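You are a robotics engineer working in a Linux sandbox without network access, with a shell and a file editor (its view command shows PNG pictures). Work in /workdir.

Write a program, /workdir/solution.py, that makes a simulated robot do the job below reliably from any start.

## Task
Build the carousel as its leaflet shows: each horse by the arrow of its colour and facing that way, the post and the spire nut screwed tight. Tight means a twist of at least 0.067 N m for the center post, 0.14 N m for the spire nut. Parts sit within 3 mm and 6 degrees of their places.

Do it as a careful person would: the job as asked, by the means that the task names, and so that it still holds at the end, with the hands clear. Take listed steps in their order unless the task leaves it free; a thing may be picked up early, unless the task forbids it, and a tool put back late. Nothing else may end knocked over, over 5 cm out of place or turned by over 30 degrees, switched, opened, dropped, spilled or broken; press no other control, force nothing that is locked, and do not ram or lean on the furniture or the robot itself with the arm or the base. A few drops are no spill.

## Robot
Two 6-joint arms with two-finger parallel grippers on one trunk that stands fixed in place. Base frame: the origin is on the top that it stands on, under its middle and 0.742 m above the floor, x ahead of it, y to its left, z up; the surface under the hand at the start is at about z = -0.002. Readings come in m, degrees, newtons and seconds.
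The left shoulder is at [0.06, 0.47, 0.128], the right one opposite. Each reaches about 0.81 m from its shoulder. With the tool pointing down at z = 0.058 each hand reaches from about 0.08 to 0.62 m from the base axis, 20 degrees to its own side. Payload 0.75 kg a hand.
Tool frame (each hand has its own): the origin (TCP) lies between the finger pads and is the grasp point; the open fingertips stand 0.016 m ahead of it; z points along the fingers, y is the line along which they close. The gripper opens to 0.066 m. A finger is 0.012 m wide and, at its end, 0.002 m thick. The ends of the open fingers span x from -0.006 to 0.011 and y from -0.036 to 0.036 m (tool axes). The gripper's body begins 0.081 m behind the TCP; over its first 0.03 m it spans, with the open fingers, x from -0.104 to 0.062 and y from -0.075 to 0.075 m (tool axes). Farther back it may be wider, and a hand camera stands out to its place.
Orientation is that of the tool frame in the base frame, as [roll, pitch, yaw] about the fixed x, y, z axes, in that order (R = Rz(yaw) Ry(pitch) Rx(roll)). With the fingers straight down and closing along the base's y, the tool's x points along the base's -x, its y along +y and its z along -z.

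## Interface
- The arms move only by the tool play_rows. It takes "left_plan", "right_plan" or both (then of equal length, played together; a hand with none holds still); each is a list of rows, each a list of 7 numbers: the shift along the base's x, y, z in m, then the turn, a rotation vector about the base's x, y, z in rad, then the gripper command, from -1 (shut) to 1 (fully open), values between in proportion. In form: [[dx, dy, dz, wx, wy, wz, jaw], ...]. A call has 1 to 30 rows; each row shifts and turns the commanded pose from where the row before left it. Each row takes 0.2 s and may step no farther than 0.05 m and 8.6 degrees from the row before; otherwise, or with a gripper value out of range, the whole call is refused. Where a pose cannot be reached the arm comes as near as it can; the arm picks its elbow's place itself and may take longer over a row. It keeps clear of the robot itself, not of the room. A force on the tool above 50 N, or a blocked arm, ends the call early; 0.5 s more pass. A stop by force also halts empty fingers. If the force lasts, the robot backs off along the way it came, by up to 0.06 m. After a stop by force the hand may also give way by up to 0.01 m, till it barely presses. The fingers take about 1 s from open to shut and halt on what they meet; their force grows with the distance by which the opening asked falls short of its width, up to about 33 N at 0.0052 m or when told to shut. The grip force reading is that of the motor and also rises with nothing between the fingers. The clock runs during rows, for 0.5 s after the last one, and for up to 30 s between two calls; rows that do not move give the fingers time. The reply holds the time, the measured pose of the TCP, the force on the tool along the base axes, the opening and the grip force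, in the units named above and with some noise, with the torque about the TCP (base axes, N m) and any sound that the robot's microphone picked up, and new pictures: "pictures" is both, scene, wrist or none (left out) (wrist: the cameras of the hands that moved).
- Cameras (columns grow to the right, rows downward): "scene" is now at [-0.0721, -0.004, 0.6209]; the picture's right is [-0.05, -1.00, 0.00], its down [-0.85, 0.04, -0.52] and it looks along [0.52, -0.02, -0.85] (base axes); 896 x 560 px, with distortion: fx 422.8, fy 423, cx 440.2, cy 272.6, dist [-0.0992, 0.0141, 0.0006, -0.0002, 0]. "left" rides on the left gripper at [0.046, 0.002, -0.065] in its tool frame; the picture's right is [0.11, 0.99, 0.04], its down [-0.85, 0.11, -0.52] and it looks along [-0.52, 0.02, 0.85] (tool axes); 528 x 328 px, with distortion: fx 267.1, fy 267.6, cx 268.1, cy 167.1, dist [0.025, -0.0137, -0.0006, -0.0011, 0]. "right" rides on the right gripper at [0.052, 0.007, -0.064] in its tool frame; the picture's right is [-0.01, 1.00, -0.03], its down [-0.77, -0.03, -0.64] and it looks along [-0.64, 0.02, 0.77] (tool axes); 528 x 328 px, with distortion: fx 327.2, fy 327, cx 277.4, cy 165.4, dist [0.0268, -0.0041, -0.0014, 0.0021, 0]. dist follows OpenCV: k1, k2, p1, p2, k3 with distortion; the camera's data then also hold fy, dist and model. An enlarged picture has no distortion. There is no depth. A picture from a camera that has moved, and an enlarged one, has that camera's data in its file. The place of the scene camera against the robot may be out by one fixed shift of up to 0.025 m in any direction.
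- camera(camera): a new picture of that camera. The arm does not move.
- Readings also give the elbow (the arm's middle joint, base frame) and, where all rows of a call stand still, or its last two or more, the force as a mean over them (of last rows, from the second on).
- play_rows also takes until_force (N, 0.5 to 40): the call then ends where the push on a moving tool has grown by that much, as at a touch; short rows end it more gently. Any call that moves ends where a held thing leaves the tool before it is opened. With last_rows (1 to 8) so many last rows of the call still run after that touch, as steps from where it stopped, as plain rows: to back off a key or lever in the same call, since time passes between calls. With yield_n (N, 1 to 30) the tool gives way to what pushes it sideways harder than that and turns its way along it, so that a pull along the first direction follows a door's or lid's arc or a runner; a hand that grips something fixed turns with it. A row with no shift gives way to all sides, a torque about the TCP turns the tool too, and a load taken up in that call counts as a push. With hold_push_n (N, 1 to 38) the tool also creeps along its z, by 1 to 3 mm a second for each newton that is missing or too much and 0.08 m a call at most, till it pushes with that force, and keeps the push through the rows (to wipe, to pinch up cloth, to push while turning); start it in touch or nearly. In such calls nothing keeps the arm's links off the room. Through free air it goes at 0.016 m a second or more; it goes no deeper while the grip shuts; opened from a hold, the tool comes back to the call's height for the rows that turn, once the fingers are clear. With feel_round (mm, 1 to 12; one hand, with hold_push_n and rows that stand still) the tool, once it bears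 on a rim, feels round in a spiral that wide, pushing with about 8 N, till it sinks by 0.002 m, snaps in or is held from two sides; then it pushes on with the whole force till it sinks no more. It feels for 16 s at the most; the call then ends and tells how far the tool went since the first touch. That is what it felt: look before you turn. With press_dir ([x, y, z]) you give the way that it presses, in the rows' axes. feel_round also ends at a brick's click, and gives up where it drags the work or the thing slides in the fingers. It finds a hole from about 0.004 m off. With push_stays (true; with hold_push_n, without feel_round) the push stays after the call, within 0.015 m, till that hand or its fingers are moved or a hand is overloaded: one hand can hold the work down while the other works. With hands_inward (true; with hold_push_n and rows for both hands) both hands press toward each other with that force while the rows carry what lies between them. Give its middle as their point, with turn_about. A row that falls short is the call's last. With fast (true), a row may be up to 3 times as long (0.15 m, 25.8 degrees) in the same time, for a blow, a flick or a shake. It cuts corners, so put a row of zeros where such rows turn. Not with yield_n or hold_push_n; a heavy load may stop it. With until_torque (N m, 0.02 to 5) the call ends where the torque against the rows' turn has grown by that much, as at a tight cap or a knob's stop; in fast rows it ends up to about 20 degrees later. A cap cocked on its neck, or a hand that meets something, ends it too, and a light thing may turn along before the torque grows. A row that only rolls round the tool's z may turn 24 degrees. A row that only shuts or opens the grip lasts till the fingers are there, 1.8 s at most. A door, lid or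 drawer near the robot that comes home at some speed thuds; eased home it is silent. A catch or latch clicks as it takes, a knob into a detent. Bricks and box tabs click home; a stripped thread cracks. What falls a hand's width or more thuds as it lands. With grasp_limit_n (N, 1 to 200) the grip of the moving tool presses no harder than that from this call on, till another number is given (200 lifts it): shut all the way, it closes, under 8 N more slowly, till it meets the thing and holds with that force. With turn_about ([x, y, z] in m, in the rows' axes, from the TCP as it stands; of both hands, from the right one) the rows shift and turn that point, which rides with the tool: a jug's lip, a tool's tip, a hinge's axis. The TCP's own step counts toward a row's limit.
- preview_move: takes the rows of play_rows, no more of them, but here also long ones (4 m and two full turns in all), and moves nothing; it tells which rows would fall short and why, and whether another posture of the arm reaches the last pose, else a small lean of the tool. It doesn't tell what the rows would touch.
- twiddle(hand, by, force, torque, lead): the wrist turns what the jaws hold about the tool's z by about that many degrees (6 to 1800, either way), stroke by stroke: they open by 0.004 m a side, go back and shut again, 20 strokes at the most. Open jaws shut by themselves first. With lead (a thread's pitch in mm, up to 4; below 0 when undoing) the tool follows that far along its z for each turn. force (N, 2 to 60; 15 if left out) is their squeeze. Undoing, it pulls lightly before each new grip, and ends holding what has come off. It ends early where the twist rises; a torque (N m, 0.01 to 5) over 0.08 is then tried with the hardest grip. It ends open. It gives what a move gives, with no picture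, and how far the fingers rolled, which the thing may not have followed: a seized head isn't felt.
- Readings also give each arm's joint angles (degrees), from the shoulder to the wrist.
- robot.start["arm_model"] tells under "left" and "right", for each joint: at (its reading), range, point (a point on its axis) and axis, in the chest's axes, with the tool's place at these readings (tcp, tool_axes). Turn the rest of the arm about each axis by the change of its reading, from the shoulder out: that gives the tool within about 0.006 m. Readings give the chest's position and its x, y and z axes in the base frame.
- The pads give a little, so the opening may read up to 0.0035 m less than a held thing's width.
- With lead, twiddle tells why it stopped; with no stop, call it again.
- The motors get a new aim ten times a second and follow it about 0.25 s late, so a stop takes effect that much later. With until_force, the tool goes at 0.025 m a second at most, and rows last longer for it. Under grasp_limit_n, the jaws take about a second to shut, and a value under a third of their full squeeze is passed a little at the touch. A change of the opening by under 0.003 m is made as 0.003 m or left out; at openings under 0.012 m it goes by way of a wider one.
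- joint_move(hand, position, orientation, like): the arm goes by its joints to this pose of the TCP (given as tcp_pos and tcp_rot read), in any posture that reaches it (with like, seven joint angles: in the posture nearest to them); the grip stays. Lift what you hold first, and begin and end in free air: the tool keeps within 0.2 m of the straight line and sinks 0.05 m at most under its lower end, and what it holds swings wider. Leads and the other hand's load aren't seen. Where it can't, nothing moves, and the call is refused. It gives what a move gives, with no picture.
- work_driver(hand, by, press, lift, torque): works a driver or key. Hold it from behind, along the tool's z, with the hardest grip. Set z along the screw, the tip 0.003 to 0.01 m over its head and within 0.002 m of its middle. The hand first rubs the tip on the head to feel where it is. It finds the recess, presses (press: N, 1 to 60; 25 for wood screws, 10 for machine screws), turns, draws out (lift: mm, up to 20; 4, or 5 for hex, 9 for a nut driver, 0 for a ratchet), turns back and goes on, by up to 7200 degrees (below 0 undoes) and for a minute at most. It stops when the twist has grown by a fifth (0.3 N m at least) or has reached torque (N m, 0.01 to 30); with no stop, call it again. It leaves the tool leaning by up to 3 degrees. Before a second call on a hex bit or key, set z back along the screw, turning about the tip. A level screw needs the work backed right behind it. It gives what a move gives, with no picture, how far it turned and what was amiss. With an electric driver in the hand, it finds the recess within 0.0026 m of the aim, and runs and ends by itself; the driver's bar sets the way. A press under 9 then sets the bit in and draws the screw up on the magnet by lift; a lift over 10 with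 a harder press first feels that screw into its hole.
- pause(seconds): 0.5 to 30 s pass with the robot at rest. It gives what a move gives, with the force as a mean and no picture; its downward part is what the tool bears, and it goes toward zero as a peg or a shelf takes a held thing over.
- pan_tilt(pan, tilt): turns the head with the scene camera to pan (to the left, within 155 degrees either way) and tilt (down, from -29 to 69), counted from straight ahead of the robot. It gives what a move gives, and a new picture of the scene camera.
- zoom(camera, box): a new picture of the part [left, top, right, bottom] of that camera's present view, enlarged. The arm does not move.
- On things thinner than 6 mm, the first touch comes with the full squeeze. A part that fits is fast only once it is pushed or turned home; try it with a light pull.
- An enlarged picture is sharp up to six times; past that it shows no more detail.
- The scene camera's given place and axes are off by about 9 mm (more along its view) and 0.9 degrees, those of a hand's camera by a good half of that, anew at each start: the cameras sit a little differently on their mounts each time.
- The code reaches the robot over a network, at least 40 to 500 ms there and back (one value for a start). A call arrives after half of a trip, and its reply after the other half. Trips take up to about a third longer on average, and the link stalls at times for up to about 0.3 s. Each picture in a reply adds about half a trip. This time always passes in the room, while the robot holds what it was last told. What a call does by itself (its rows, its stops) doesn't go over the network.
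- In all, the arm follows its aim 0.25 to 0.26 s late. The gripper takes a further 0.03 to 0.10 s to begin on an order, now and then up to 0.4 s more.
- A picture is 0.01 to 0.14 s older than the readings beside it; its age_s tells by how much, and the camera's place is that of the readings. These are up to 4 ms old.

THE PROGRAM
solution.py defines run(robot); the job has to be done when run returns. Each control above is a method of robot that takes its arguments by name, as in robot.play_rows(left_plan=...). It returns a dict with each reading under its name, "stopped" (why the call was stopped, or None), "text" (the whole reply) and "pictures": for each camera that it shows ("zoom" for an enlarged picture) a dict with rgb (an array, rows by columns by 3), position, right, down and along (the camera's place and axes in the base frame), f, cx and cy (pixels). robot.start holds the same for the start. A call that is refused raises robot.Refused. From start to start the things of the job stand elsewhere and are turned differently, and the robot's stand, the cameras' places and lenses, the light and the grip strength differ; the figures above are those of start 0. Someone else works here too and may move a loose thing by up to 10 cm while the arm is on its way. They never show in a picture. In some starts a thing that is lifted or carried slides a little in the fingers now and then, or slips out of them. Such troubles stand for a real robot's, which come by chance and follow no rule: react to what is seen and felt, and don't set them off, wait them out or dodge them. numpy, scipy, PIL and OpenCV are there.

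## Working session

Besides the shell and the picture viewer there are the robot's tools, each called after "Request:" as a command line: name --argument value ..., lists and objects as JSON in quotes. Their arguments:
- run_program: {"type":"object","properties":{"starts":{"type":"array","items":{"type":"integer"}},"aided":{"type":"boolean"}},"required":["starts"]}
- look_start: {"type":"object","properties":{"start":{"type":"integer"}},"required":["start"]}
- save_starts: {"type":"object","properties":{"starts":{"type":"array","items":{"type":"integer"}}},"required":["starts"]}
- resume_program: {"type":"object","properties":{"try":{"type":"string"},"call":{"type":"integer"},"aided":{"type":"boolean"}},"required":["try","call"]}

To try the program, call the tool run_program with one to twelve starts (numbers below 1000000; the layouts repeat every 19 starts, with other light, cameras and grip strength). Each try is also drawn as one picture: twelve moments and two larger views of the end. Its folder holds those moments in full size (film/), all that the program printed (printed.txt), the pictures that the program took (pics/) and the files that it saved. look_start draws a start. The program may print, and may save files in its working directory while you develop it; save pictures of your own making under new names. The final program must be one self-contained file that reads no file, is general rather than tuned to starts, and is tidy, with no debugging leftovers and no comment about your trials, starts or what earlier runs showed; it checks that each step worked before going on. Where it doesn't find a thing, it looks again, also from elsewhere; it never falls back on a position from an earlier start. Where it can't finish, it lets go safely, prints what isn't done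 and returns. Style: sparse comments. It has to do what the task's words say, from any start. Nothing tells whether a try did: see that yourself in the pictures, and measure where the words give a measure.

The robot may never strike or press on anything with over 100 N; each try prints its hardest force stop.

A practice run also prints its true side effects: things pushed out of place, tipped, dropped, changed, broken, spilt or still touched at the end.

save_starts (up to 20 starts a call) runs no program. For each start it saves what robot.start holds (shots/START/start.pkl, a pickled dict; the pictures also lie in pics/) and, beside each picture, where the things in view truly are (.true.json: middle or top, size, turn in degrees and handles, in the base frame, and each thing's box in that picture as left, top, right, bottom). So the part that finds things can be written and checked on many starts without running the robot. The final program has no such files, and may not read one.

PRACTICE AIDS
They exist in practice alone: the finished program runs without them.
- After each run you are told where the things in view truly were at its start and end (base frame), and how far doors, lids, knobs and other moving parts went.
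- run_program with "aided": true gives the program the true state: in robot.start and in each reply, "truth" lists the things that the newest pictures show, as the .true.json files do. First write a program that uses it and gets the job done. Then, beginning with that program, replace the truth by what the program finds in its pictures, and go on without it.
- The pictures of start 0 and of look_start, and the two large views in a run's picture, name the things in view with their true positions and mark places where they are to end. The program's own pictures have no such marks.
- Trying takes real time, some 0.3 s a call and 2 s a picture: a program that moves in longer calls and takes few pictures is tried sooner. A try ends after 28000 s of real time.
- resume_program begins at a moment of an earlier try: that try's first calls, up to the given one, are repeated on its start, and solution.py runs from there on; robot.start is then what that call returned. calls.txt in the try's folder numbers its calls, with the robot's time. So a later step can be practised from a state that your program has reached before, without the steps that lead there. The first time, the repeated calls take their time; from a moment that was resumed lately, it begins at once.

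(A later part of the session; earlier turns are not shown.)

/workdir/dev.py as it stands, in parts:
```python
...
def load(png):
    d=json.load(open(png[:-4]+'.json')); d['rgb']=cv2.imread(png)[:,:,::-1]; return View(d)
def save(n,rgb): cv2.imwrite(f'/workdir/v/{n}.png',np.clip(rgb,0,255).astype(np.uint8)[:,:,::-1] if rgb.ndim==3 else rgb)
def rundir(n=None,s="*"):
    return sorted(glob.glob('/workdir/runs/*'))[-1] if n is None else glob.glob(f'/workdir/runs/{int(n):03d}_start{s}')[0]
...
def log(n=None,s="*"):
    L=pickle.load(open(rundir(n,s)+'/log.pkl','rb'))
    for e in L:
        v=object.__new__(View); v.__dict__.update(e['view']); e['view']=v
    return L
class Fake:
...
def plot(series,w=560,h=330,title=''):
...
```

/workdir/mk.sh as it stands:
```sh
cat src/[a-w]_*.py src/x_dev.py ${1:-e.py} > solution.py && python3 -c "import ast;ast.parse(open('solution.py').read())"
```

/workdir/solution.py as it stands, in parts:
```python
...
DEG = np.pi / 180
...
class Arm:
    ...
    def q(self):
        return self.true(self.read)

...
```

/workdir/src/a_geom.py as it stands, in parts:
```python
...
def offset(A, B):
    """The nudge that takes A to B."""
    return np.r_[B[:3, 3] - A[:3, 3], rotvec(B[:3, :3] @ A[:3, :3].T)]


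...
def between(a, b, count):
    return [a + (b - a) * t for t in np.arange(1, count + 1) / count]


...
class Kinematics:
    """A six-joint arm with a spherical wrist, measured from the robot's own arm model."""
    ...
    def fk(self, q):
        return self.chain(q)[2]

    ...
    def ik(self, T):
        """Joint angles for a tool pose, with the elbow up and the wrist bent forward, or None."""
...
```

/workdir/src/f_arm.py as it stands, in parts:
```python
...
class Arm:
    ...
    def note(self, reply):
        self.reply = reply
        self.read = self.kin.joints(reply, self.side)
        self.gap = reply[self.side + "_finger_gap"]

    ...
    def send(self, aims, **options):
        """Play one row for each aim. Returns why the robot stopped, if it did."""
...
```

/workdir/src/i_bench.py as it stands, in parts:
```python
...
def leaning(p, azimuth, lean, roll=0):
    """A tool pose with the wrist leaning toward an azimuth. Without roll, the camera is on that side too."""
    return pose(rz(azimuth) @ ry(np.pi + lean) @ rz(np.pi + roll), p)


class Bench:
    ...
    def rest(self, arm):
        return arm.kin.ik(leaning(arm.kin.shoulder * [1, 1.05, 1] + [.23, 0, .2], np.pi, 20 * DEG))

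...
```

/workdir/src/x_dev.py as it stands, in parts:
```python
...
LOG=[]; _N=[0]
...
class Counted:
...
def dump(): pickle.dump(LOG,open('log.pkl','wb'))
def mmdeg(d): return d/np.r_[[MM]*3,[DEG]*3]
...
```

Request:
run_program --starts '[0,12,14,27]' --aided true

```text
start 0: the program ran to its end; ended at 319 s after 174 calls; force stops 0; side effects: none; picture: runs/009_start0/film.png
truly, at the start (base frame, m): carousel base middle [0.336, 0.009, 0.034], turned -102.0 degrees; white carousel horse middle [0.153, 0.357, 0.056], turned 9.0 degrees; blue carousel horse middle [0.183, 0.171, 0.056], turned 9.0 degrees; yellow carousel horse middle [0.161, 0.311, 0.056], turned 9.0 degrees; black carousel horse middle [0.19, 0.124, 0.056], turned 9.0 degrees; pink carousel horse middle [0.168, 0.264, 0.056], turned 9.0 degrees; green carousel horse middle [0.175, 0.217, 0.056], turned 9.0 degrees; mirror drum middle [0.35, 0.308, 0.051], turned -136.0 degrees; ceiling disc middle [0.325, -0.194, 0.015], turned -78.0 degrees; striped canopy middle [0.317, -0.417, 0.021], turned 33.0 degrees; canopy collar middle [0.494, -0.195, 0.004], turned 9.0 degrees; center post middle [0.289, 0.183, 0.093], turned 150.0 degrees; spire nut middle [0.469, -0.127, 0.009], turned 145.0 degrees; post holder middle [0.289, 0.183, 0.014], turned -92.0 degrees; horse holder middle [0.17, 0.24, 0.008], turned -81.0 degrees; carousel leaflet middle [0.632, -0.068, 0.127], turned -80.0 degrees
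truly, at the end (base frame, m): carousel base middle [0.336, 0.009, 0.034], turned -102.0 degrees; white carousel horse middle [0.153, 0.357, 0.056], turned 9.0 degrees; blue carousel horse middle [0.183, 0.171, 0.056], turned 9.0 degrees; yellow carousel horse middle [0.161, 0.311, 0.056], turned 9.0 degrees; black carousel horse middle [0.19, 0.124, 0.056], turned 9.0 degrees; pink carousel horse middle [0.168, 0.264, 0.056], turned 9.0 degrees; green carousel horse middle [0.175, 0.217, 0.056], turned 9.0 degrees; mirror drum middle [0.35, 0.308, 0.051], turned -136.0 degrees; ceiling disc middle [0.325, -0.194, 0.015], turned -78.0 degrees; striped canopy middle [0.317, -0.417, 0.021], turned 33.0 degrees; canopy collar middle [0.494, -0.195, 0.004], turned 9.0 degrees; center post middle [0.289, 0.183, 0.093], turned 150.0 degrees; spire nut middle [0.469, -0.127, 0.009], turned 145.0 degrees; horse holder middle [0.17, 0.24, 0.008], turned -81.0 degrees; post holder middle [0.289, 0.183, 0.014], turned -92.0 degrees
]
c31 cal right [#11 0.91 n319 st0] 16.22 [  7.01  -1.06  -0.26 -21.39  -0.12   7.21]
c33 cal right [#12 0.89 n311 st0] 4.87 [ 2.03  0.1   3.07  4.71 -5.78 -2.63]
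c35 cal right [#13 0.92 n305 st0] 2.09 [-0.91 -0.16 -0.54 -3.57  3.4  -0.76]
c38 cal right [#14 0.90 n317 st0] 1.78 [ 0.24 -0.68  0.12 -1.69 -1.67 -2.72]
c40 cal right [#15 0.88 n290 st0] 1.61 [ 0.49  0.56  0.02 -2.47 -5.39  1.62]
c42 cal right [#16 0.91 n301 st0] 1.44 [ 0.49 -0.37 -0.44  0.24 -1.39 -2.84]
c44 cal right [#17 0.90 n287 st0] 1.26 [ 0.19 -0.17  0.08  0.37 -0.82 -1.26]
c46 cal right [#18 0.89 n314 st0] 1.47 [-0.39 -0.69 -0.3   1.69  0.31  0.63]
c47 slack [0.19 1.08 0.49 0.28 0.25 0.21]
c47 [-0.27  4.05 -0.32  0.    0.    0.35] 100.40 [0.96 1.42 4.55 4.16 2.28 1.69 1.66 1.43 3.15 0.75 0.52 3.77 0.55 0.93 5.71 2.42 0.42 2.85] [0.54 0.46 0.53 1.12 1.68]
c47 [  3.18   2.65 -12.97   0.22  -0.66   0.  ] [ 0.45 -0.08  0.46  0.36  0.82  1.14] [ 0.    0.01 -0.06 -0.17 -0.21  0.13]
c47 [-3.81  7.31  1.56 -0.15  0.02  0.06] [-0.65 -0.41 -0.3   3.22 -0.72  5.85] [ 0.    0.02  0.09  0.05 -0.09 -0.09]
c59 [-1.97  1.01 -1.21  0.07  0.51 -0.02] 10 [ 0.58  0.79  0.02 -0.49  0.7  -0.48]
c70 [ 1.52  1.34  1.78 -0.02 -0.05 -0.05] 10 [ 0.17  1.02  0.19  0.21  0.1  -0.09]
c73 [-0.5   0.13 -1.32  0.09  0.29 -0.1 ] 2 [-0.15 -0.05  0.75  0.01 -0.07 -0.19]
c84 [-0.41 -1.93  0.67 -0.39  0.04 -0.12] 10 [-0.71 -0.58  0.44  0.24 -0.51  0.46]
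c95 [-1.35  1.67 -1.55  0.2  -0.13 -0.13] 10 [ 1.15 -0.28 -0.59  0.13 -0.16  0.29]
c99 [ 0.93 -3.55  3.33 -0.45 -0.07 -0.1 ] 3 [-0.   -0.04  0.16  0.49  0.28  0.06]
c103 [-0.77 -0.43  2.6  -0.16 -0.05 -0.05] 3 [-0.17  0.06 -0.08  0.01 -0.17 -0.13]
c114 [ 0.75  1.18 -3.32  0.22  0.52  0.28] 10 [-0.34 -0.1   0.56  0.17 -0.39  0.27]
c114 slack [0.17 1.04 0.39 0.15 0.15 0.15]
c127 [0.83 3.04 0.96 0.64 0.25 0.05] 10 [-0.72  0.08 -0.35  0.51  0.34  0.41]
c130 [ 1.09 -0.69  0.95 -0.09 -0.5   0.08] 2 [ 0.05 -0.02  0.29  0.11 -0.24  0.09]
c137 [-0.69 -0.08  0.24  0.37  0.03 -0.17] 6 [ 0.07 -0.07  0.88  0.4  -0.07  0.14]
c144 [ 2.06  1.08 -1.52  0.12 -0.09 -0.22] 6 [ 0.13  0.02  0.4  -0.14  0.23 -0.02]
c150 [ 0.42  1.64  1.15  0.16 -0.33  0.24] 5 [-0.01 -0.18  0.45 -0.14 -0.08 -0.13]
c151 [ 0.11  0.01  0.98 -0.02  0.01 -0.18] 0 [ 0.11  0.01  0.98 -0.02  0.01 -0.18]
c162 [ 0.21 -0.25 -0.63  0.07  0.27 -0.33] 10 [-0.21  0.15  0.36  0.1  -0.06  0.14]
c173 [-0.41  0.71  0.39  0.32  0.02 -0.07] 10 [-0.3   1.28  1.24  0.16  0.11 -0.05]
c173 slack [0.15 1.15 0.39 0.13 0.29 0.12]
11.900312483

start 12: the program crashed; ended at 7 s after 3 calls; force stops 0; side effects: none; picture: runs/009_start12/film.png
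truly, at the start (base frame, m): carousel base middle [0.294, -0.13, 0.029], turned -68.0 degrees; white carousel horse middle [0.114, 0.173, 0.051], turned 10.0 degrees; blue carousel horse middle [0.106, 0.219, 0.051], turned 10.0 degrees; yellow carousel horse middle [0.13, 0.081, 0.051], turned 10.0 degrees; black carousel horse middle [0.139, 0.035, 0.051], turned 10.0 degrees; pink carousel horse middle [0.098, 0.265, 0.051], turned 10.0 degrees; green carousel horse middle [0.122, 0.127, 0.051], turned 10.0 degrees; mirror drum middle [0.3, 0.047, 0.046], turned 63.0 degrees; ceiling disc middle [0.314, -0.313, 0.011], turned -82.0 degrees; striped canopy middle [0.486, -0.527, 0.016], turned -10.0 degrees; canopy collar middle [0.505, -0.173, 0.0], turned 13.0 degrees; center post middle [0.42, 0.021, 0.088], turned 87.0 degrees; spire nut middle [0.445, -0.113, 0.004], turned -52.0 degrees
truly, at the end (base frame, m): carousel base middle [0.294, -0.13, 0.029], turned -68.0 degrees; white carousel horse middle [0.114, 0.173, 0.051], turned 10.0 degrees; blue carousel horse middle [0.106, 0.219, 0.051], turned 10.0 degrees; yellow carousel horse middle [0.13, 0.081, 0.051], turned 10.0 degrees; black carousel horse middle [0.139, 0.035, 0.051], turned 10.0 degrees; pink carousel horse middle [0.098, 0.265, 0.051], turned 10.0 degrees; green carousel horse middle [0.122, 0.127, 0.051], turned 10.0 degrees; mirror drum middle [0.3, 0.047, 0.046], turned 63.0 degrees; ceiling disc middle [0.314, -0.313, 0.011], turned -82.0 degrees; striped canopy middle [0.486, -0.527, 0.016], turned -10.0 degrees; canopy collar middle [0.505, -0.173, 0.0], turned 13.0 degrees; center post middle [0.42, 0.021, 0.088], turned 87.0 degrees; spire nut middle [0.445, -0.113,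 0.004], turned -52.0 degrees
Traceback (most recent call last):
  File "solution.py", line 1094, in run
    lf=b.things['carousel leaflet'].T
       ~~~~~~~~^^^^^^^^^^^^^^^^^^^^
KeyError: 'carousel leaflet'

start 14: the program crashed; ended at 10 s after 3 calls; force stops 0; side effects: none; picture: runs/009_start14/film.png
truly, at the start (base frame, m): carousel base middle [0.174, -0.08, 0.028], turned 77.0 degrees; white carousel horse middle [0.237, -0.252, 0.049], turned 175.0 degrees; blue carousel horse middle [0.229, -0.341, 0.049], turned 175.0 degrees; yellow carousel horse middle [0.233, -0.296, 0.049], turned 177.0 degrees; black carousel horse middle [0.222, -0.43, 0.049], turned 175.0 degrees; pink carousel horse middle [0.218, -0.475, 0.049], turned 175.0 degrees; green carousel horse middle [0.225, -0.386, 0.049], turned 173.0 degrees; mirror drum middle [0.093, -0.223, 0.044], turned -112.0 degrees; ceiling disc middle [0.236, 0.145, 0.01], turned 78.0 degrees; striped canopy middle [0.403, 0.333, 0.015], turned 33.0 degrees; canopy collar middle [0.102, 0.212, -0.001], turned -102.0 degrees; center post middle [0.005, -0.136, 0.084], turned 48.0 degrees; spire nut middle [0.076, 0.066, 0.004], turned 6.0 degrees; horse holder middle [0.229, -0.364, 0.002], turned 85.0 degrees; post holder middle [0.005, -0.136, 0.008], turned 68.0 degrees
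truly, at the end (base frame, m): carousel base middle [0.174, -0.08, 0.028], turned 77.0 degrees; white carousel horse middle [0.237, -0.252, 0.049], turned 175.0 degrees; blue carousel horse middle [0.229, -0.341, 0.049], turned 175.0 degrees; yellow carousel horse middle [0.233, -0.296, 0.049], turned 177.0 degrees; black carousel horse middle [0.222, -0.43, 0.049], turned 175.0 degrees; pink carousel horse middle [0.218, -0.475, 0.049], turned 175.0 degrees; green carousel horse middle [0.225, -0.386, 0.049], turned 173.0 degrees; mirror drum middle [0.093, -0.223, 0.044], turned -112.0 degrees; ceiling disc middle [0.236, 0.145, 0.01], turned 78.0 degrees; striped canopy middle [0.403, 0.333, 0.015], turned 33.0 degrees; canopy collar middle [0.102, 0.212, -0.001], turned -102.0 degrees; center post middle [0.005, -0.136, 0.084], turned 48.0 degrees; spire nut middle [0.076, 0.066, 0.004], turned 6.0 degrees; horse holder middle [0.229, -0.364, 0.002], turned 85.0 degrees
Traceback (most recent call last):
  File "solution.py", line 1094, in run
    lf=b.things['carousel leaflet'].T
       ~~~~~~~~^^^^^^^^^^^^^^^^^^^^
KeyError: 'carousel leaflet'

start 27: the program ran to its end; ended at 353 s after 190 calls; force stops 0; side effects: none; picture: runs/009_start27/film.png
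truly, at the start (base frame, m): carousel base middle [0.29, -0.084, 0.027], turned -86.0 degrees; white carousel horse middle [0.164, 0.109, 0.049], turned 2.0 degrees; blue carousel horse middle [0.162, 0.157, 0.049], turned 6.0 degrees; yellow carousel horse middle [0.158, 0.298, 0.049], turned 2.0 degrees; black carousel horse middle [0.156, 0.345, 0.049], turned 2.0 degrees; pink carousel horse middle [0.159, 0.251, 0.049], turned 2.0 degrees; green carousel horse middle [0.161, 0.204, 0.049], turned 2.0 degrees; mirror drum middle [0.375, 0.094, 0.044], turned -173.0 degrees; ceiling disc middle [0.252, -0.305, 0.008], turned -95.0 degrees; striped canopy middle [0.334, -0.48, 0.013], turned 74.0 degrees; canopy collar middle [0.361, -0.324, -0.003], turned 70.0 degrees; center post middle [0.304, 0.063, 0.085], turned 77.0 degrees; spire nut middle [0.415, -0.186, 0.001], turned -13.0 degrees; post holder middle [0.304, 0.063, 0.006], turned -70.0 degrees; horse holder middle [0.158, 0.227, 0.0], turned -88.0 degrees; carousel leaflet middle [0.597, -0.1, 0.122], turned -76.0 degrees
truly, at the end (base frame, m): carousel base middle [0.29, -0.084, 0.027], turned -86.0 degrees; white carousel horse middle [0.164, 0.109, 0.049], turned 2.0 degrees; blue carousel horse middle [0.162, 0.157, 0.049], turned 6.0 degrees; yellow carousel horse middle [0.158, 0.298, 0.049], turned 2.0 degrees; black carousel horse middle [0.156, 0.345, 0.049], turned 2.0 degrees; pink carousel horse middle [0.159, 0.251, 0.049], turned 2.0 degrees; green carousel horse middle [0.161, 0.204, 0.049], turned 2.0 degrees; mirror drum middle [0.375, 0.094, 0.044], turned -173.0 degrees; ceiling disc middle [0.252, -0.305, 0.008], turned -95.0 degrees; striped canopy middle [0.334, -0.48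, 0.013], turned 74.0 degrees; canopy collar middle [0.361, -0.324, -0.003], turned 70.0 degrees; center post middle [0.304, 0.063, 0.085], turned 77.0 degrees; spire nut middle [0.415, -0.186, 0.001], turned -13.0 degrees
al right [#11 0.83 n291 st1] 16.70 [ 27.06  -4.74   4.79  15.47 -12.71 -51.94]
c36 cal right [#12 0.84 n245 st0] 4.95 [ 0.16  1.85  1.26  0.17  6.93 -0.95]
c40 cal right [#13 0.78 n251 st0] 3.44 [-0.92  0.01  0.09  6.59 -0.08 -2.35]
c42 cal right [#14 0.80 n264 st0] 1.85 [ 0.36  0.25  0.74  5.    3.96 -0.53]
c44 cal right [#15 0.83 n292 st0] 1.71 [ 0.03 -0.75 -0.19 -3.44 -0.04 -1.3 ]
c46 cal right [#16 0.83 n291 st0] 1.55 [ 0.37 -0.07 -0.55  2.06 -3.1  -2.91]
c48 cal right [#17 0.81 n258 st0] 1.34 [ 0.55  0.3   0.05  2.28 -4.53 -1.82]
c50 cal right [#18 0.82 n281 st0] 1.24 [ 0.28 -0.08  0.11  0.11 -3.9  -2.11]
c52 slack [0.2  1.03 0.62 0.23 0.25 0.23]
c52 [-1.94 -2.64  0.27  0.    0.   -0.36] 100.43 [0.93 0.97 0.53 0.47 0.41 1.09 1.09 0.44 0.52 0.37 1.33 4.3  1.3  0.77 0.5  1.9  1.92 1.81] [0.54 0.53 0.51 1.13 1.6 ]
c52 [ 0.69 -0.8   3.71  0.5  -0.58 -0.04] [ 0.36 -0.2   0.33 -2.21 -0.26 -2.1 ] [ 0.    0.   -0.06 -0.12 -0.1  -0.04]
c52 [  5.44  -0.95 -14.9    0.4    0.09   0.  ] [-0.22 -0.12  0.45 -0.61  1.04 -0.29] [ 0.    0.01 -0.02 -0.11 -0.2   0.07]
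c65 [-1.24 -1.28 -1.33  0.02  0.59 -0.09] 10 [ 0.08  0.96 -1.91  0.32  0.11  0.08]
c68 [ 0.25  0.54  0.24  0.27 -0.17  0.06] 2 [ 0.03  0.22 -0.3   0.2  -0.02 -0.29]
c79 [-1.02  2.85 -1.99  0.29  0.1   0.08] 10 [ 0.45 -0.17 -0.39 -0.73 -0.39 -0.01]
c90 [ 0.31  1.57 -5.15  0.36  0.35  0.2 ] 10 [-1.7  -1.58  0.38  0.88 -0.23  0.41]
c98 [-0.62 -2.91  4.52 -0.75  0.01 -0.11] 7 [ 0.01 -0.23  0.58  0.02 -0.1   0.21]
c109 [-0.86 -1.52 -0.84  0.12  0.14 -0.08] 10 [-0.43 -0.82  0.28  0.28 -0.07  0.36]
c112 [-0.18  1.22  0.01 -0.05 -0.02  0.18] 2 [-0.12 -0.11  0.21 -0.32 -0.03  0.13]
c123 [-1.24 -0.99  2.17 -0.16 -0.09 -0.14] 10 [-0.94  0.2   0.42  0.53  1.11 -0.26]
c123 slack [0.18 1.25 0.33 0.09 0.17 0.1 ]
c129 [ 1.66  4.26  4.7   1.06 -0.33 -0.15] 2 [ 0.06  0.11 -0.07 -0.11  0.42 -0.  ]
c134 [ 2.55  0.34  1.69  0.05 -0.29 -0.1 ] 4 [-0.12 -0.09  0.41 -0.2   0.1   0.04]
c139 [-2.21 -0.7  -1.93 -0.61  0.31  0.11] 4 [-0.12  0.15  0.19 -0.18 -0.01  0.06]
c150 [ 1.72  1.54  1.99  0.03 -0.25  0.06] 10 [ 0.22 -1.43 -1.15  0.75 -0.08  0.2 ]
c161 [-2.74 -3.89 -5.22 -0.91  0.47  0.07] 10 [ 0.67 -0.94 -0.32  1.49  1.05  0.86]
c169 [ 1.86  0.42 -0.22 -0.01  0.08 -0.39] 7 [ 0.16 -0.03 -0.58 -0.05  0.55  0.14]
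c178 [-2.19 -2.22 -1.5  -0.16  0.48 -0.38] 8 [-0.02  0.17 -0.42  0.29 -0.11  0.34]
c189 [ 3.47 -0.61  1.44  0.01 -0.27 -0.59] 10 [-0.16  0.1  -1.01 -0.08  0.26 -0.25]
c189 slack [0.19 0.88 0.44 0.1  0.19 0.14]
12.422315494
```

```bash
cd /workdir && cat > t.py <<'E'
from dev import *
L=pickle.load(open('runs/007_start10/log.pkl','rb'))
qc=np.array([e[1] for e in L])/DEG; q=np.array([e[2] for e in L])/DEG; n=np.arange(len(q))
ims=[plot([(n,qc[:,j]-qc[0,j]),(n,q[:,j]-qc[0,j])],900,260,str(j)) for j in range(6)]
L=pickle.load(open('runs/006_start10/log.pkl','rb'))
qc=np.array([e[1] for e in L])/DEG; q=np.array([e[2] for e in L])/DEG; n=np.arange(len(q))
ims2=[plot([(n,qc[:,j]-qc[0,j]),(n,q[:,j]-qc[0,j])],900,260,str(j)) for j in range(6)]
save('a',np.hstack([np.vstack(ims),np.vstack(ims2)]))
E
python3 t.py; tail -22 runs/006_start10/solution.py
```

```text
        q=s.K.ik(T)
        if q is None: print('unreachable'); return None
        n=int(np.abs(q-s.qc).max()/(7*DEG))+1
        return s.play([s.K.fk(s.qc+(q-s.qc)*t) for t in list(np.linspace(0,1,n+1)[1:])+[1,1]],**k)
    def look(s,P,az,el,d):
        a=-(heading(az)*np.cos(el)+Z*np.sin(el)); r=unit(np.cross(Z,a))
        return s.goto(pose(np.column_stack([r,np.cross(a,r),a]),np.array(P)-a*d)@inv(s.mount))
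def shot(robot,cam,box=None,tag=None):
    r=robot.camera(camera=cam) if box is None else robot.zoom(camera=cam,box=box)
    LOG.append((tag,cam,box,r)); return r
def down(p,yaw=0): return pose(rz(yaw)@ry(np.pi),p)
def run(robot):
    L=SArm(robot,'left')
    L.goto(down([.3,.03,.16],1.0))
    def step(j,d,extra=0):
        q=L.qc.copy(); q[j]+=d*DEG; T=L.K.fk(q)
        r=L.play([T]*(1+extra)); LOG.append((j,L.qc.copy(),L.q.copy(),r))
    for j,d,n in ((0,.03,25),(1,.08,35),(2,.06,30),(3,.04,20),(4,.04,20)):
        for s in (-1,1):
            for i in range(n): step(j,s*d)
        for i in range(3): step(j,0,5)
    pickle.dump(LOG,open('log.pkl','wb'))
```

View /workdir/v/a.png

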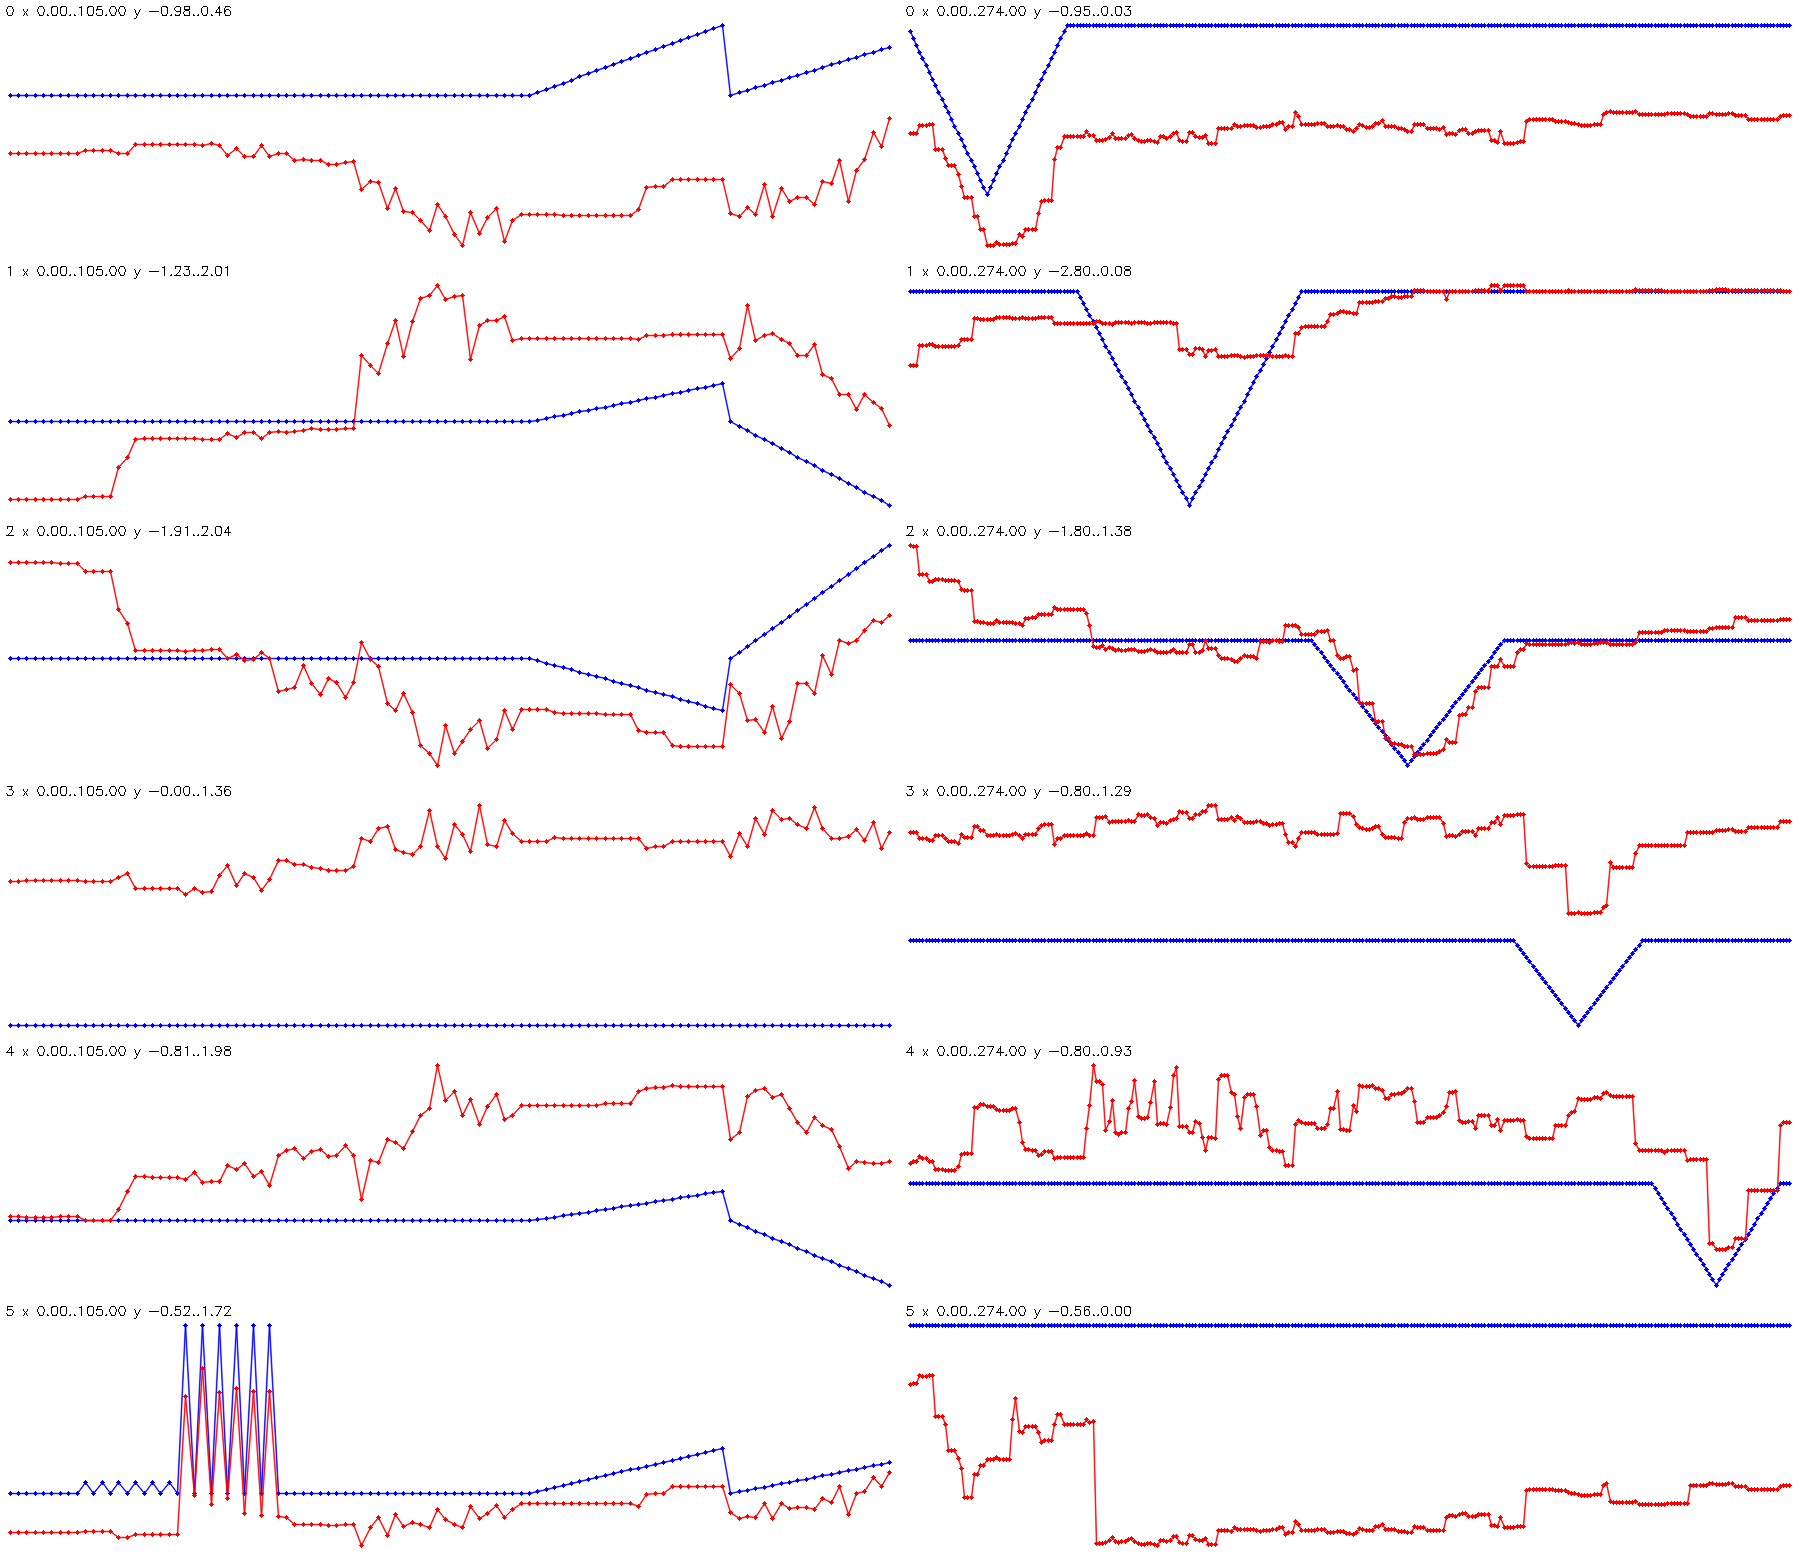

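```bash
cd /workdir && cat > e.py <<'E'
def run(robot):
    robot=Counted(robot); b=Bench(robot); a=b.arms[0]; K=a.kin
    q0=K.ik(leaning([.36,.17,.25],2.,0)); a.send(between(a.aim,q0,8))
    d=np.array([3,5,4,4,4,4])*DEG
    def go(tag,aims,**k):
        s=a.send(aims,**k)
        if s: print(tag,s)
        LOG.append((tag,a.aim.copy(),a.read.copy(),a.reply['time_s']))
    def jm(tag,q):
        T=K.fk(q); a.note(robot.joint_move(hand='left',position=T[:3,3].tolist(),orientation=Rotation.from_matrix(T[:3,:3]).as_euler('xyz',degrees=True).tolist())); a.aim=q.copy()
        LOG.append((tag,a.aim.copy(),a.read.copy(),a.reply['time_s']))
    for i in range(12): go('one',between(q0,q0-d,3)+[q0-d]*2+between(q0-d,q0,4)+[q0]*2)
    for i in range(12): go('',between(q0,q0-d,3)); go('two',between(q0-d,q0,4)+[q0]*2)
    for i in range(8): go('',between(q0,q0-d,3)); go('slow',between(q0-d,q0,20))
    for i in range(8): go('',between(q0,q0-d,3)); go('fast',between(q0-d,q0,4)+[q0]*2,fast=True)
    for i in range(8): go('',between(q0,q0-d,3)); go('uf',between(q0-d,q0,4),until_force=40)
    for i in range(10): jm('',q0-d); jm('jm',q0)
    print(a.reply['text'])
    for i in range(15): jm('jmsmall',q0+d*.01*i)
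    for i in range(15,30): go('small',[q0+d*.01*i])
    print(robot.preview_move(left_plan=[[.6,0,0,0,0,0,1]])['text'])
    dump()
E
sh mk.sh
```

```text
(no output)
```

Request:
run_program --starts '[12]' --aided true

```text
start 12: the program ran to its end; ended at 263 s after 136 calls; force stops 0; side effects: none; picture: runs/010_start12/film.png
truly, at the start (base frame, m): carousel base middle [0.294, -0.13, 0.029], turned -68.0 degrees; white carousel horse middle [0.114, 0.173, 0.051], turned 10.0 degrees; blue carousel horse middle [0.106, 0.219, 0.051], turned 10.0 degrees; yellow carousel horse middle [0.13, 0.081, 0.051], turned 10.0 degrees; black carousel horse middle [0.139, 0.035, 0.051], turned 10.0 degrees; pink carousel horse middle [0.098, 0.265, 0.051], turned 10.0 degrees; green carousel horse middle [0.122, 0.127, 0.051], turned 10.0 degrees; mirror drum middle [0.3, 0.047, 0.046], turned 63.0 degrees; ceiling disc middle [0.314, -0.313, 0.011], turned -82.0 degrees; striped canopy middle [0.486, -0.527, 0.016], turned -10.0 degrees; canopy collar middle [0.505, -0.173, 0.0], turned 13.0 degrees; center post middle [0.42, 0.021, 0.088], turned 87.0 degrees; spire nut middle [0.445, -0.113, 0.004], turned -52.0 degrees
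truly, at the end (base frame, m): carousel base middle [0.294, -0.13, 0.029], turned -68.0 degrees; white carousel horse middle [0.114, 0.173, 0.051], turned 10.0 degrees; blue carousel horse middle [0.106, 0.219, 0.051], turned 10.0 degrees; yellow carousel horse middle [0.13, 0.081, 0.051], turned 10.0 degrees; black carousel horse middle [0.139, 0.035, 0.051], turned 10.0 degrees; pink carousel horse middle [0.098, 0.265, 0.051], turned 10.0 degrees; green carousel horse middle [0.122, 0.127, 0.051], turned 10.0 degrees; mirror drum middle [0.3, 0.047, 0.046], turned 63.0 degrees; ceiling disc middle [0.314, -0.313, 0.011], turned -82.0 degrees; striped canopy middle [0.486, -0.527, 0.016], turned -10.0 degrees; canopy collar middle [0.505, -0.173, 0.0], turned 13.0 degrees; center post middle [0.42, 0.021, 0.088], turned 87.0 degrees; spire nut middle [0.445, -0.113, 0.004], turned -52.0 degrees; post holder middle [0.42, 0.021, 0.009], turned -95.0 degrees; horse holder middle [0.117, 0.15, 0.003], turned -80.0 degrees; carousel leaflet middle [0.634, 0.033, 0.125], turned -83.0 degrees
time_s: 229.5
left_tcp_pos: [0.3602, 0.1675, 0.2502]
left_tcp_rot: [180.0, 0.5, 114.4]
left_force: [2.0, -2.6, 5.9]
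left_torque: [-0.35, -0.2, 0.0]
left_finger_gap: 0.066
left_finger_force: 0.1
left_joint angles: [45.2, 13.5, 0.0, 68.2, 0.2, 97.9, -20.4]
left_elbow: [0.1499, 0.3791, 0.4059]
right_tcp_pos: [0.2997, -0.2928, 0.3468]
right_tcp_rot: [-179.7, -0.4, 179.9]
right_force: [-1.3, -1.2, -2.0]
right_torque: [0.0, -0.19, -0.08]
right_finger_gap: 0.066
right_finger_force: 0.0
right_joint angles: [36.5, -7.1, 0.0, 74.9, 0.0, 112.8, 36.5]
right_elbow: [0.0778, -0.4571, 0.433]
chest position: [-0.0001, 0.0, 0.128]
chest axes: [[1.0, 0.0, 0.0], [0.0, 1.0, 0.0], [0.0, 0.0, 1.0]]
head pan, tilt: [1.6, 53.5]
left hand would fall short: row 1 (row 1: the arm is stretched; short by 0.48 m and 0.0 degrees; no clear posture reaches the last pose from here)
```

```bash
cd /workdir && cat > t.py <<'E'
from dev import *
L=pickle.load(open(rundir()+'/log.pkl','rb')); K=Kinematics(Fake(12).start,'left')
for p,(tag,a,q,t) in zip([L[0]]+L,L):
    if tag: print('%-7s %4.1f'%(tag,t-p[3]),(q-a)/DEG,mmdeg(offset(K.fk(a),K.fk(q))))
E
python3 t.py
```

```text
one      0.0 [ 0.16 -0.34 -0.32 -0.36 -0.27 -0.16] [ 0.71 -0.78  4.24 -0.91 -0.41  0.26]
one      3.1 [-0.01 -0.31 -0.54 -0.3  -0.14 -0.24] [ 0.07 -1.71  5.14 -0.92 -0.49  0.18]
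one      3.1 [-0.03 -0.32 -0.43 -0.33 -0.3  -0.15] [ 0.12 -2.03  4.64 -0.98 -0.51  0.07]
one      3.1 [ 0.18 -0.15 -0.41 -0.44 -0.15  0.25] [ 0.76 -1.05  3.27 -0.81 -0.2  -0.14]
one      3.1 [ 0.01 -0.3  -0.1  -0.51 -0.57 -0.24] [-0.04 -2.32  2.78 -1.04 -0.33  0.18]
one      3.2 [ 0.13 -0.45 -0.19 -0.46 -0.59  0.17] [ 0.68 -1.6   4.35 -1.19 -0.55 -0.11]
one      3.1 [-0.02 -0.36 -0.2  -0.25 -0.5   0.01] [ 0.31 -1.8   3.76 -0.93 -0.58 -0.07]
one      3.0 [ 0.18 -0.43 -0.06 -0.58 -0.67 -0.01] [ 0.66 -1.55  3.51 -1.22 -0.42  0.11]
one      3.2 [-0.01 -0.35 -0.13 -0.14 -0.66 -0.12] [ 0.97 -1.72  3.33 -0.91 -0.71  0.1 ]
one      3.1 [-0.03 -0.34 -0.19 -0.51 -0.52 -0.31] [-0.25 -2.53  3.53 -1.1  -0.38  0.21]
one      3.1 [-0.04 -0.35  0.09 -0.17 -0.51  0.06] [-0.09 -1.16  2.1  -0.65 -0.42 -0.12]
one      3.0 [ 0.02 -0.29  0.25 -0.3  -0.52 -0.22] [-0.3  -0.99  0.82 -0.6  -0.17  0.2 ]
two      2.1 [-0.1  -0.57  0.42 -0.27 -0.62 -0.03] [-1.31 -1.02  2.06 -0.73 -0.35 -0.11]
two      2.0 [-0.   -0.34 -0.05 -0.18 -0.62 -0.02] [ 0.67 -1.56  2.83 -0.84 -0.6  -0.01]
two      2.1 [ 0.03 -0.29 -0.01 -0.31 -0.6  -0.01] [ 0.45 -1.64  2.24 -0.86 -0.42  0.  ]
two      2.1 [-0.   -0.28 -0.02 -0.3  -0.73 -0.23] [ 0.68 -2.16  2.25 -0.95 -0.52  0.19]
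two      2.1 [-0.01 -0.67  0.29 -0.25 -0.93  0.07] [ 0.02 -1.39  3.46 -1.09 -0.75 -0.12]
two      2.1 [-0.04 -0.58  0.25 -0.21 -1.02  0.05] [ 0.42 -1.89  3.04 -1.1  -0.8  -0.13]
two      2.1 [-0.06 -0.66  0.59 -0.24 -1.08 -0.2 ] [-0.36 -1.39  1.84 -0.98 -0.64  0.12]
two      2.1 [-0.04 -0.33  0.2  -0.26 -0.8  -0.24] [ 0.29 -1.92  1.41 -0.84 -0.48  0.17]
two      2.1 [ 0.14 -0.48  0.53 -0.33 -1.12  0.09] [ 0.96 -1.08  0.78 -0.99 -0.52  0.01]
two      2.1 [-0.15 -0.34  0.17 -0.36 -0.96 -0.41] [-0.13 -3.17  1.62 -1.05 -0.54  0.21]
two      2.1 [-0.01 -0.3  -0.09 -0.32 -0.81  0.06] [ 0.86 -2.53  2.75 -1.08 -0.62 -0.12]
two      2.1 [-0.15 -0.44  0.34 -0.15 -1.01 -0.14] [ 0.04 -2.29  1.53 -0.89 -0.68 -0.02]
slow     4.8 [ 0.04 -0.57  0.47 -0.38 -1.12  0.13] [ 0.24 -1.74  1.8  -1.13 -0.6  -0.15]
slow     4.9 [ 0.02 -0.38  0.18 -0.42 -1.04 -0.13] [ 0.7  -2.56  1.87 -1.16 -0.57  0.09]
slow     4.8 [ 0.1  -0.56  0.38 -0.45 -1.07 -0.04] [ 0.49 -1.64  2.17 -1.2  -0.56  0.08]
slow     4.8 [ 0.1  -0.56  0.42 -0.35 -1.17  0.07] [ 0.86 -1.56  2.05 -1.17 -0.68 -0.02]
slow     4.9 [ 0.04 -0.56  0.52 -0.1  -1.17 -0.1 ] [ 1.02 -1.06  1.49 -0.93 -0.79  0.12]
slow     4.9 [ 0.05 -0.35  0.23 -0.29 -0.96 -0.01] [ 0.92 -1.87  1.41 -0.97 -0.56  0.01]
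slow     5.0 [ 0.03 -0.53  0.41 -0.38 -1.22 -0.07] [ 0.65 -2.19  1.86 -1.21 -0.68  0.05]
slow     4.8 [ 0.17 -0.44  0.35 -0.29 -1.16  0.15] [ 1.68 -1.35  1.51 -1.09 -0.69 -0.03]
fast     2.1 [ 0.17 -0.49  0.48 -0.35 -1.07  0.  ] [ 1.02 -0.95  1.19 -1.01 -0.53  0.12]
fast     2.1 [ 0.17 -0.46  0.44 -0.27 -1.3   0.21] [ 1.89 -1.42  1.21 -1.12 -0.75 -0.07]
fast     2.1 [ 0.17 -0.48  0.25 -0.45 -1.14 -0.01] [ 1.38 -1.81  2.31 -1.28 -0.66  0.11]
fast     2.1 [-0.02 -0.57  0.43 -0.11 -1.29 -0.03] [ 1.09 -1.88  2.06 -1.1  -0.94 -0.01]
fast     2.1 [ 0.08 -0.35  0.31 -0.05 -1.05  0.27] [ 1.73 -1.18  1.06 -0.81 -0.74 -0.2 ]
fast     2.2 [ 0.13 -0.35  0.28 -0.31 -1.15  0.04] [ 1.7  -1.83  1.17 -1.08 -0.64  0.05]
fast     2.1 [-0.05 -0.57  0.49 -0.19 -1.41  0.1 ] [ 0.91 -2.39  1.75 -1.18 -0.92 -0.18]
fast     2.1 [ 0.01 -0.65  0.67 -0.12 -1.54  0.18] [ 1.26 -1.77  1.45 -1.16 -0.99 -0.19]
uf       3.8 [ 0.2  -0.48  0.51 -0.53 -1.31  0.16] [ 1.28 -1.71  0.97 -1.27 -0.54 -0.03]
uf       3.8 [ 0.08 -0.57  0.55 -0.09 -1.43 -0.07] [ 1.84 -1.37  1.39 -1.09 -0.96  0.15]
uf       3.8 [ 0.23 -0.78  0.87 -0.43 -1.47  0.38] [ 0.93 -0.61  1.32 -1.27 -0.68 -0.2 ]
uf       3.8 [-0.02 -0.57  0.49 -0.25 -1.37 -0.04] [ 0.86 -2.29  1.78 -1.21 -0.85 -0.02]
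uf       3.8 [ 0.03 -0.35  0.27 -0.41 -1.23 -0.02] [ 1.15 -2.83  1.21 -1.21 -0.64 -0.  ]
uf       3.8 [ 0.03 -0.54  0.63 -0.05 -1.57 -0.05] [ 1.88 -1.8   0.8  -1.08 -1.02  0.07]
uf       3.8 [ 0.23 -0.46  0.65 -0.38 -1.33  0.38] [ 1.58 -1.08  0.1  -1.07 -0.54 -0.2 ]
uf       3.8 [ 0.11 -0.6   0.76 -0.39 -1.5   0.07] [ 0.96 -1.72  0.5  -1.22 -0.67 -0.01]
jm       1.2 [-0.26  0.12 -0.19 -0.01 -0.32 -0.24] [-0.04 -2.69  0.16 -0.28 -0.27 -0.02]
jm       1.1 [-0.19  0.13 -0.27 -0.19 -0.23 -0.17] [-0.16 -2.74  0.48 -0.4  -0.14 -0.05]
jm       1.3 [-0.28  0.19 -0.33 -0.   -0.23 -0.35] [ 0.03 -2.93  0.34 -0.27 -0.26  0.07]
jm       1.2 [-0.18  0.15 -0.28 -0.19 -0.31 -0.21] [ 0.11 -2.92  0.36 -0.44 -0.18  0.  ]
jm       1.2 [-0.12 -0.03 -0.02 -0.28 -0.56 -0.24] [ 0.09 -2.66  0.32 -0.62 -0.23  0.08]
jm       1.1 [-0.2   0.15 -0.33 -0.12 -0.17 -0.22] [-0.05 -2.65  0.62 -0.34 -0.17 -0.  ]
jm       1.2 [-0.24  0.1  -0.11 -0.1  -0.37 -0.44] [-0.23 -2.8  -0.17 -0.34 -0.2   0.18]
jm       1.2 [-0.26  0.12 -0.23  0.02 -0.23 -0.34] [-0.1  -2.5   0.31 -0.23 -0.26  0.08]
jm       1.2 [-0.13  0.   -0.01 -0.2  -0.53 -0.34] [ 0.13 -2.52  0.06 -0.52 -0.24  0.18]
jm       1.2 [-0.18  0.08 -0.14 -0.12 -0.41 -0.01] [ 0.15 -2.6   0.14 -0.42 -0.24 -0.19]
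jmsmall  1.1 [-0.12  0.3  -0.07  0.02 -0.01 -0.02] [ 0.01 -1.17 -1.82  0.17  0.14 -0.1 ]
jmsmall  1.1 [-0.16  0.24 -0.06 -0.   -0.04 -0.06] [-0.25 -1.41 -1.48  0.1   0.1  -0.1 ]
jmsmall  1.1 [-0.08  0.2  -0.01 -0.02 -0.12  0.01] [ 0.17 -1.1  -1.44  0.03  0.06 -0.09]
jmsmall  1.1 [-0.1   0.15 -0.05 -0.05 -0.16 -0.03] [ 0.11 -1.36 -0.86 -0.08 -0.01 -0.08]
jmsmall  1.2 [-0.11  0.11  0.08 -0.09 -0.21 -0.01] [-0.28 -1.3  -1.2  -0.08  0.05 -0.11]
jmsmall  1.1 [-0.12  0.06  0.04 -0.12 -0.25 -0.04] [-0.34 -1.57 -0.63 -0.19 -0.02 -0.1 ]
jmsmall  1.1 [-0.16  0.23  0.05  0.16 -0.11 -0.11] [ 0.08 -0.96 -1.97  0.23  0.01 -0.03]
jmsmall  1.1 [-0.19  0.19  0.02  0.12 -0.16 -0.15] [-0.07 -1.32 -1.49  0.12 -0.05 -0.02]
jmsmall  1.1 [-0.19  0.13  0.06  0.07 -0.22 -0.18] [-0.2  -1.4  -1.31  0.04 -0.07 -0.  ]
jmsmall  1.1 [-0.2   0.08  0.12  0.04 -0.22 -0.2 ] [-0.49 -1.35 -1.27  0.02 -0.04  0.01]
jmsmall  1.1 [-0.11  0.21  0.18 -0.07 -0.3  -0.19] [-0.08 -1.44 -2.52  0.02  0.11  0.07]
jmsmall  1.1 [-0.12  0.16  0.14 -0.09 -0.25 -0.27] [-0.25 -1.4  -1.95 -0.02  0.09  0.14]
jmsmall  1.1 [-0.15  0.11  0.1  -0.13 -0.29 -0.31] [-0.39 -1.76 -1.38 -0.14  0.03  0.14]
jmsmall  1.1 [-0.14  0.06  0.24 -0.19 -0.35 -0.28] [-0.72 -1.63 -1.72 -0.16  0.1   0.12]
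jmsmall  1.1 [-0.06  0.04  0.22 -0.17 -0.42 -0.22] [-0.08 -1.38 -1.43 -0.23 -0.01  0.13]
small    1.1 [-0.06  0.25  0.15 -0.02 -0.05 -0.23] [-0.2  -0.54 -2.62  0.24  0.25  0.16]
small    1.1 [-0.09  0.2   0.12 -0.02 -0.11 -0.31] [-0.22 -0.81 -2.14  0.15  0.16  0.22]
small    1.2 [-0.12  0.15  0.08 -0.06 -0.15 -0.35] [-0.36 -1.17 -1.58  0.03  0.09  0.22]
small    1.1 [-0.16  0.12  0.36 -0.09 -0.23 -0.35] [-1.05 -1.09 -2.69  0.11  0.22  0.18]
small    1.1 [-0.16  0.38  0.27 -0.12 -0.09 -0.43] [-0.93 -1.29 -4.14  0.32  0.46  0.25]
small    1.1 [-0.15  0.32  0.23 -0.15 -0.12 -0.45] [-0.86 -1.38 -3.58  0.21  0.4   0.28]
small    1.1 [ 0.    0.34  0.11 -0.25 -0.06 -0.3 ] [-0.22 -0.97 -3.1   0.11  0.44  0.27]
small    1.1 [ 0.    0.29  0.37 -0.11 -0.18 -0.32] [-0.2  -0.34 -4.06  0.27  0.41  0.3 ]
small    1.1 [-0.04  0.24  0.33  0.01 -0.21 -0.35] [-0.03 -0.32 -3.51  0.27  0.24  0.31]
small    1.0 [-0.07  0.24  0.38 -0.06 -0.1   0.11] [-0.73 -0.31 -3.68  0.31  0.42 -0.18]
small    1.1 [-0.07  0.19  0.34 -0.1  -0.13  0.08] [-0.75 -0.49 -3.13  0.2   0.36 -0.16]
small    1.2 [-0.09  0.14  0.3  -0.14 -0.18  0.1 ] [-0.78 -0.77 -2.57  0.08  0.29 -0.2 ]
small    1.0 [-0.11  0.1   0.64 -0.17 -0.36  0.06] [-1.29 -0.67 -4.01  0.14  0.39 -0.19]
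small    1.1 [-0.13  0.06  0.6   0.12 -0.35  0.05] [-0.71 -0.08 -3.48  0.3   0.14 -0.17]
small    1.1 [-0.11  0.14  0.53 -0.02 -0.28  0.02] [-0.86 -0.38 -3.73  0.26  0.3  -0.14]
```

```bash
cd /workdir && cat > e.py <<'E'
def run(robot):
    robot=Counted(robot); b=Bench(robot); a=b.arms[0]; K=a.kin; rng=np.random.default_rng(0)
    q0=K.ik(leaning([.25,.0,.2],2.,.1)); r=b.arms[1]; r.send(between(r.aim,b.rest(r),8)); a.send(between(a.aim,q0,8))
    def go(tag,aims,**k):
        s=a.send(aims,**k)
        if s: print(tag,s)
        LOG.append((tag,a.aim.copy(),a.read.copy(),a.reply['time_s']))
    def jm(tag,q):
        T=K.fk(q); a.note(robot.joint_move(hand='left',position=T[:3,3].tolist(),orientation=Rotation.from_matrix(T[:3,:3]).as_euler('xyz',degrees=True).tolist())); a.aim=q.copy()
        LOG.append((tag,a.aim.copy(),a.read.copy(),a.reply['time_s']))
    D=[(a.SLACK*1.3+rng.uniform(.3,.8,6)*DEG)*rng.choice([-1,1],6) for i in range(45)]
    for d in D: jm('jm',q0+d)
    for d in D: go('row',[q0+d]*2)
    for d in D[:25]: jm('',q0); go('mix',[q0+d]*2)
    dump()
E
sh mk.sh
```

```text
(no output)
```

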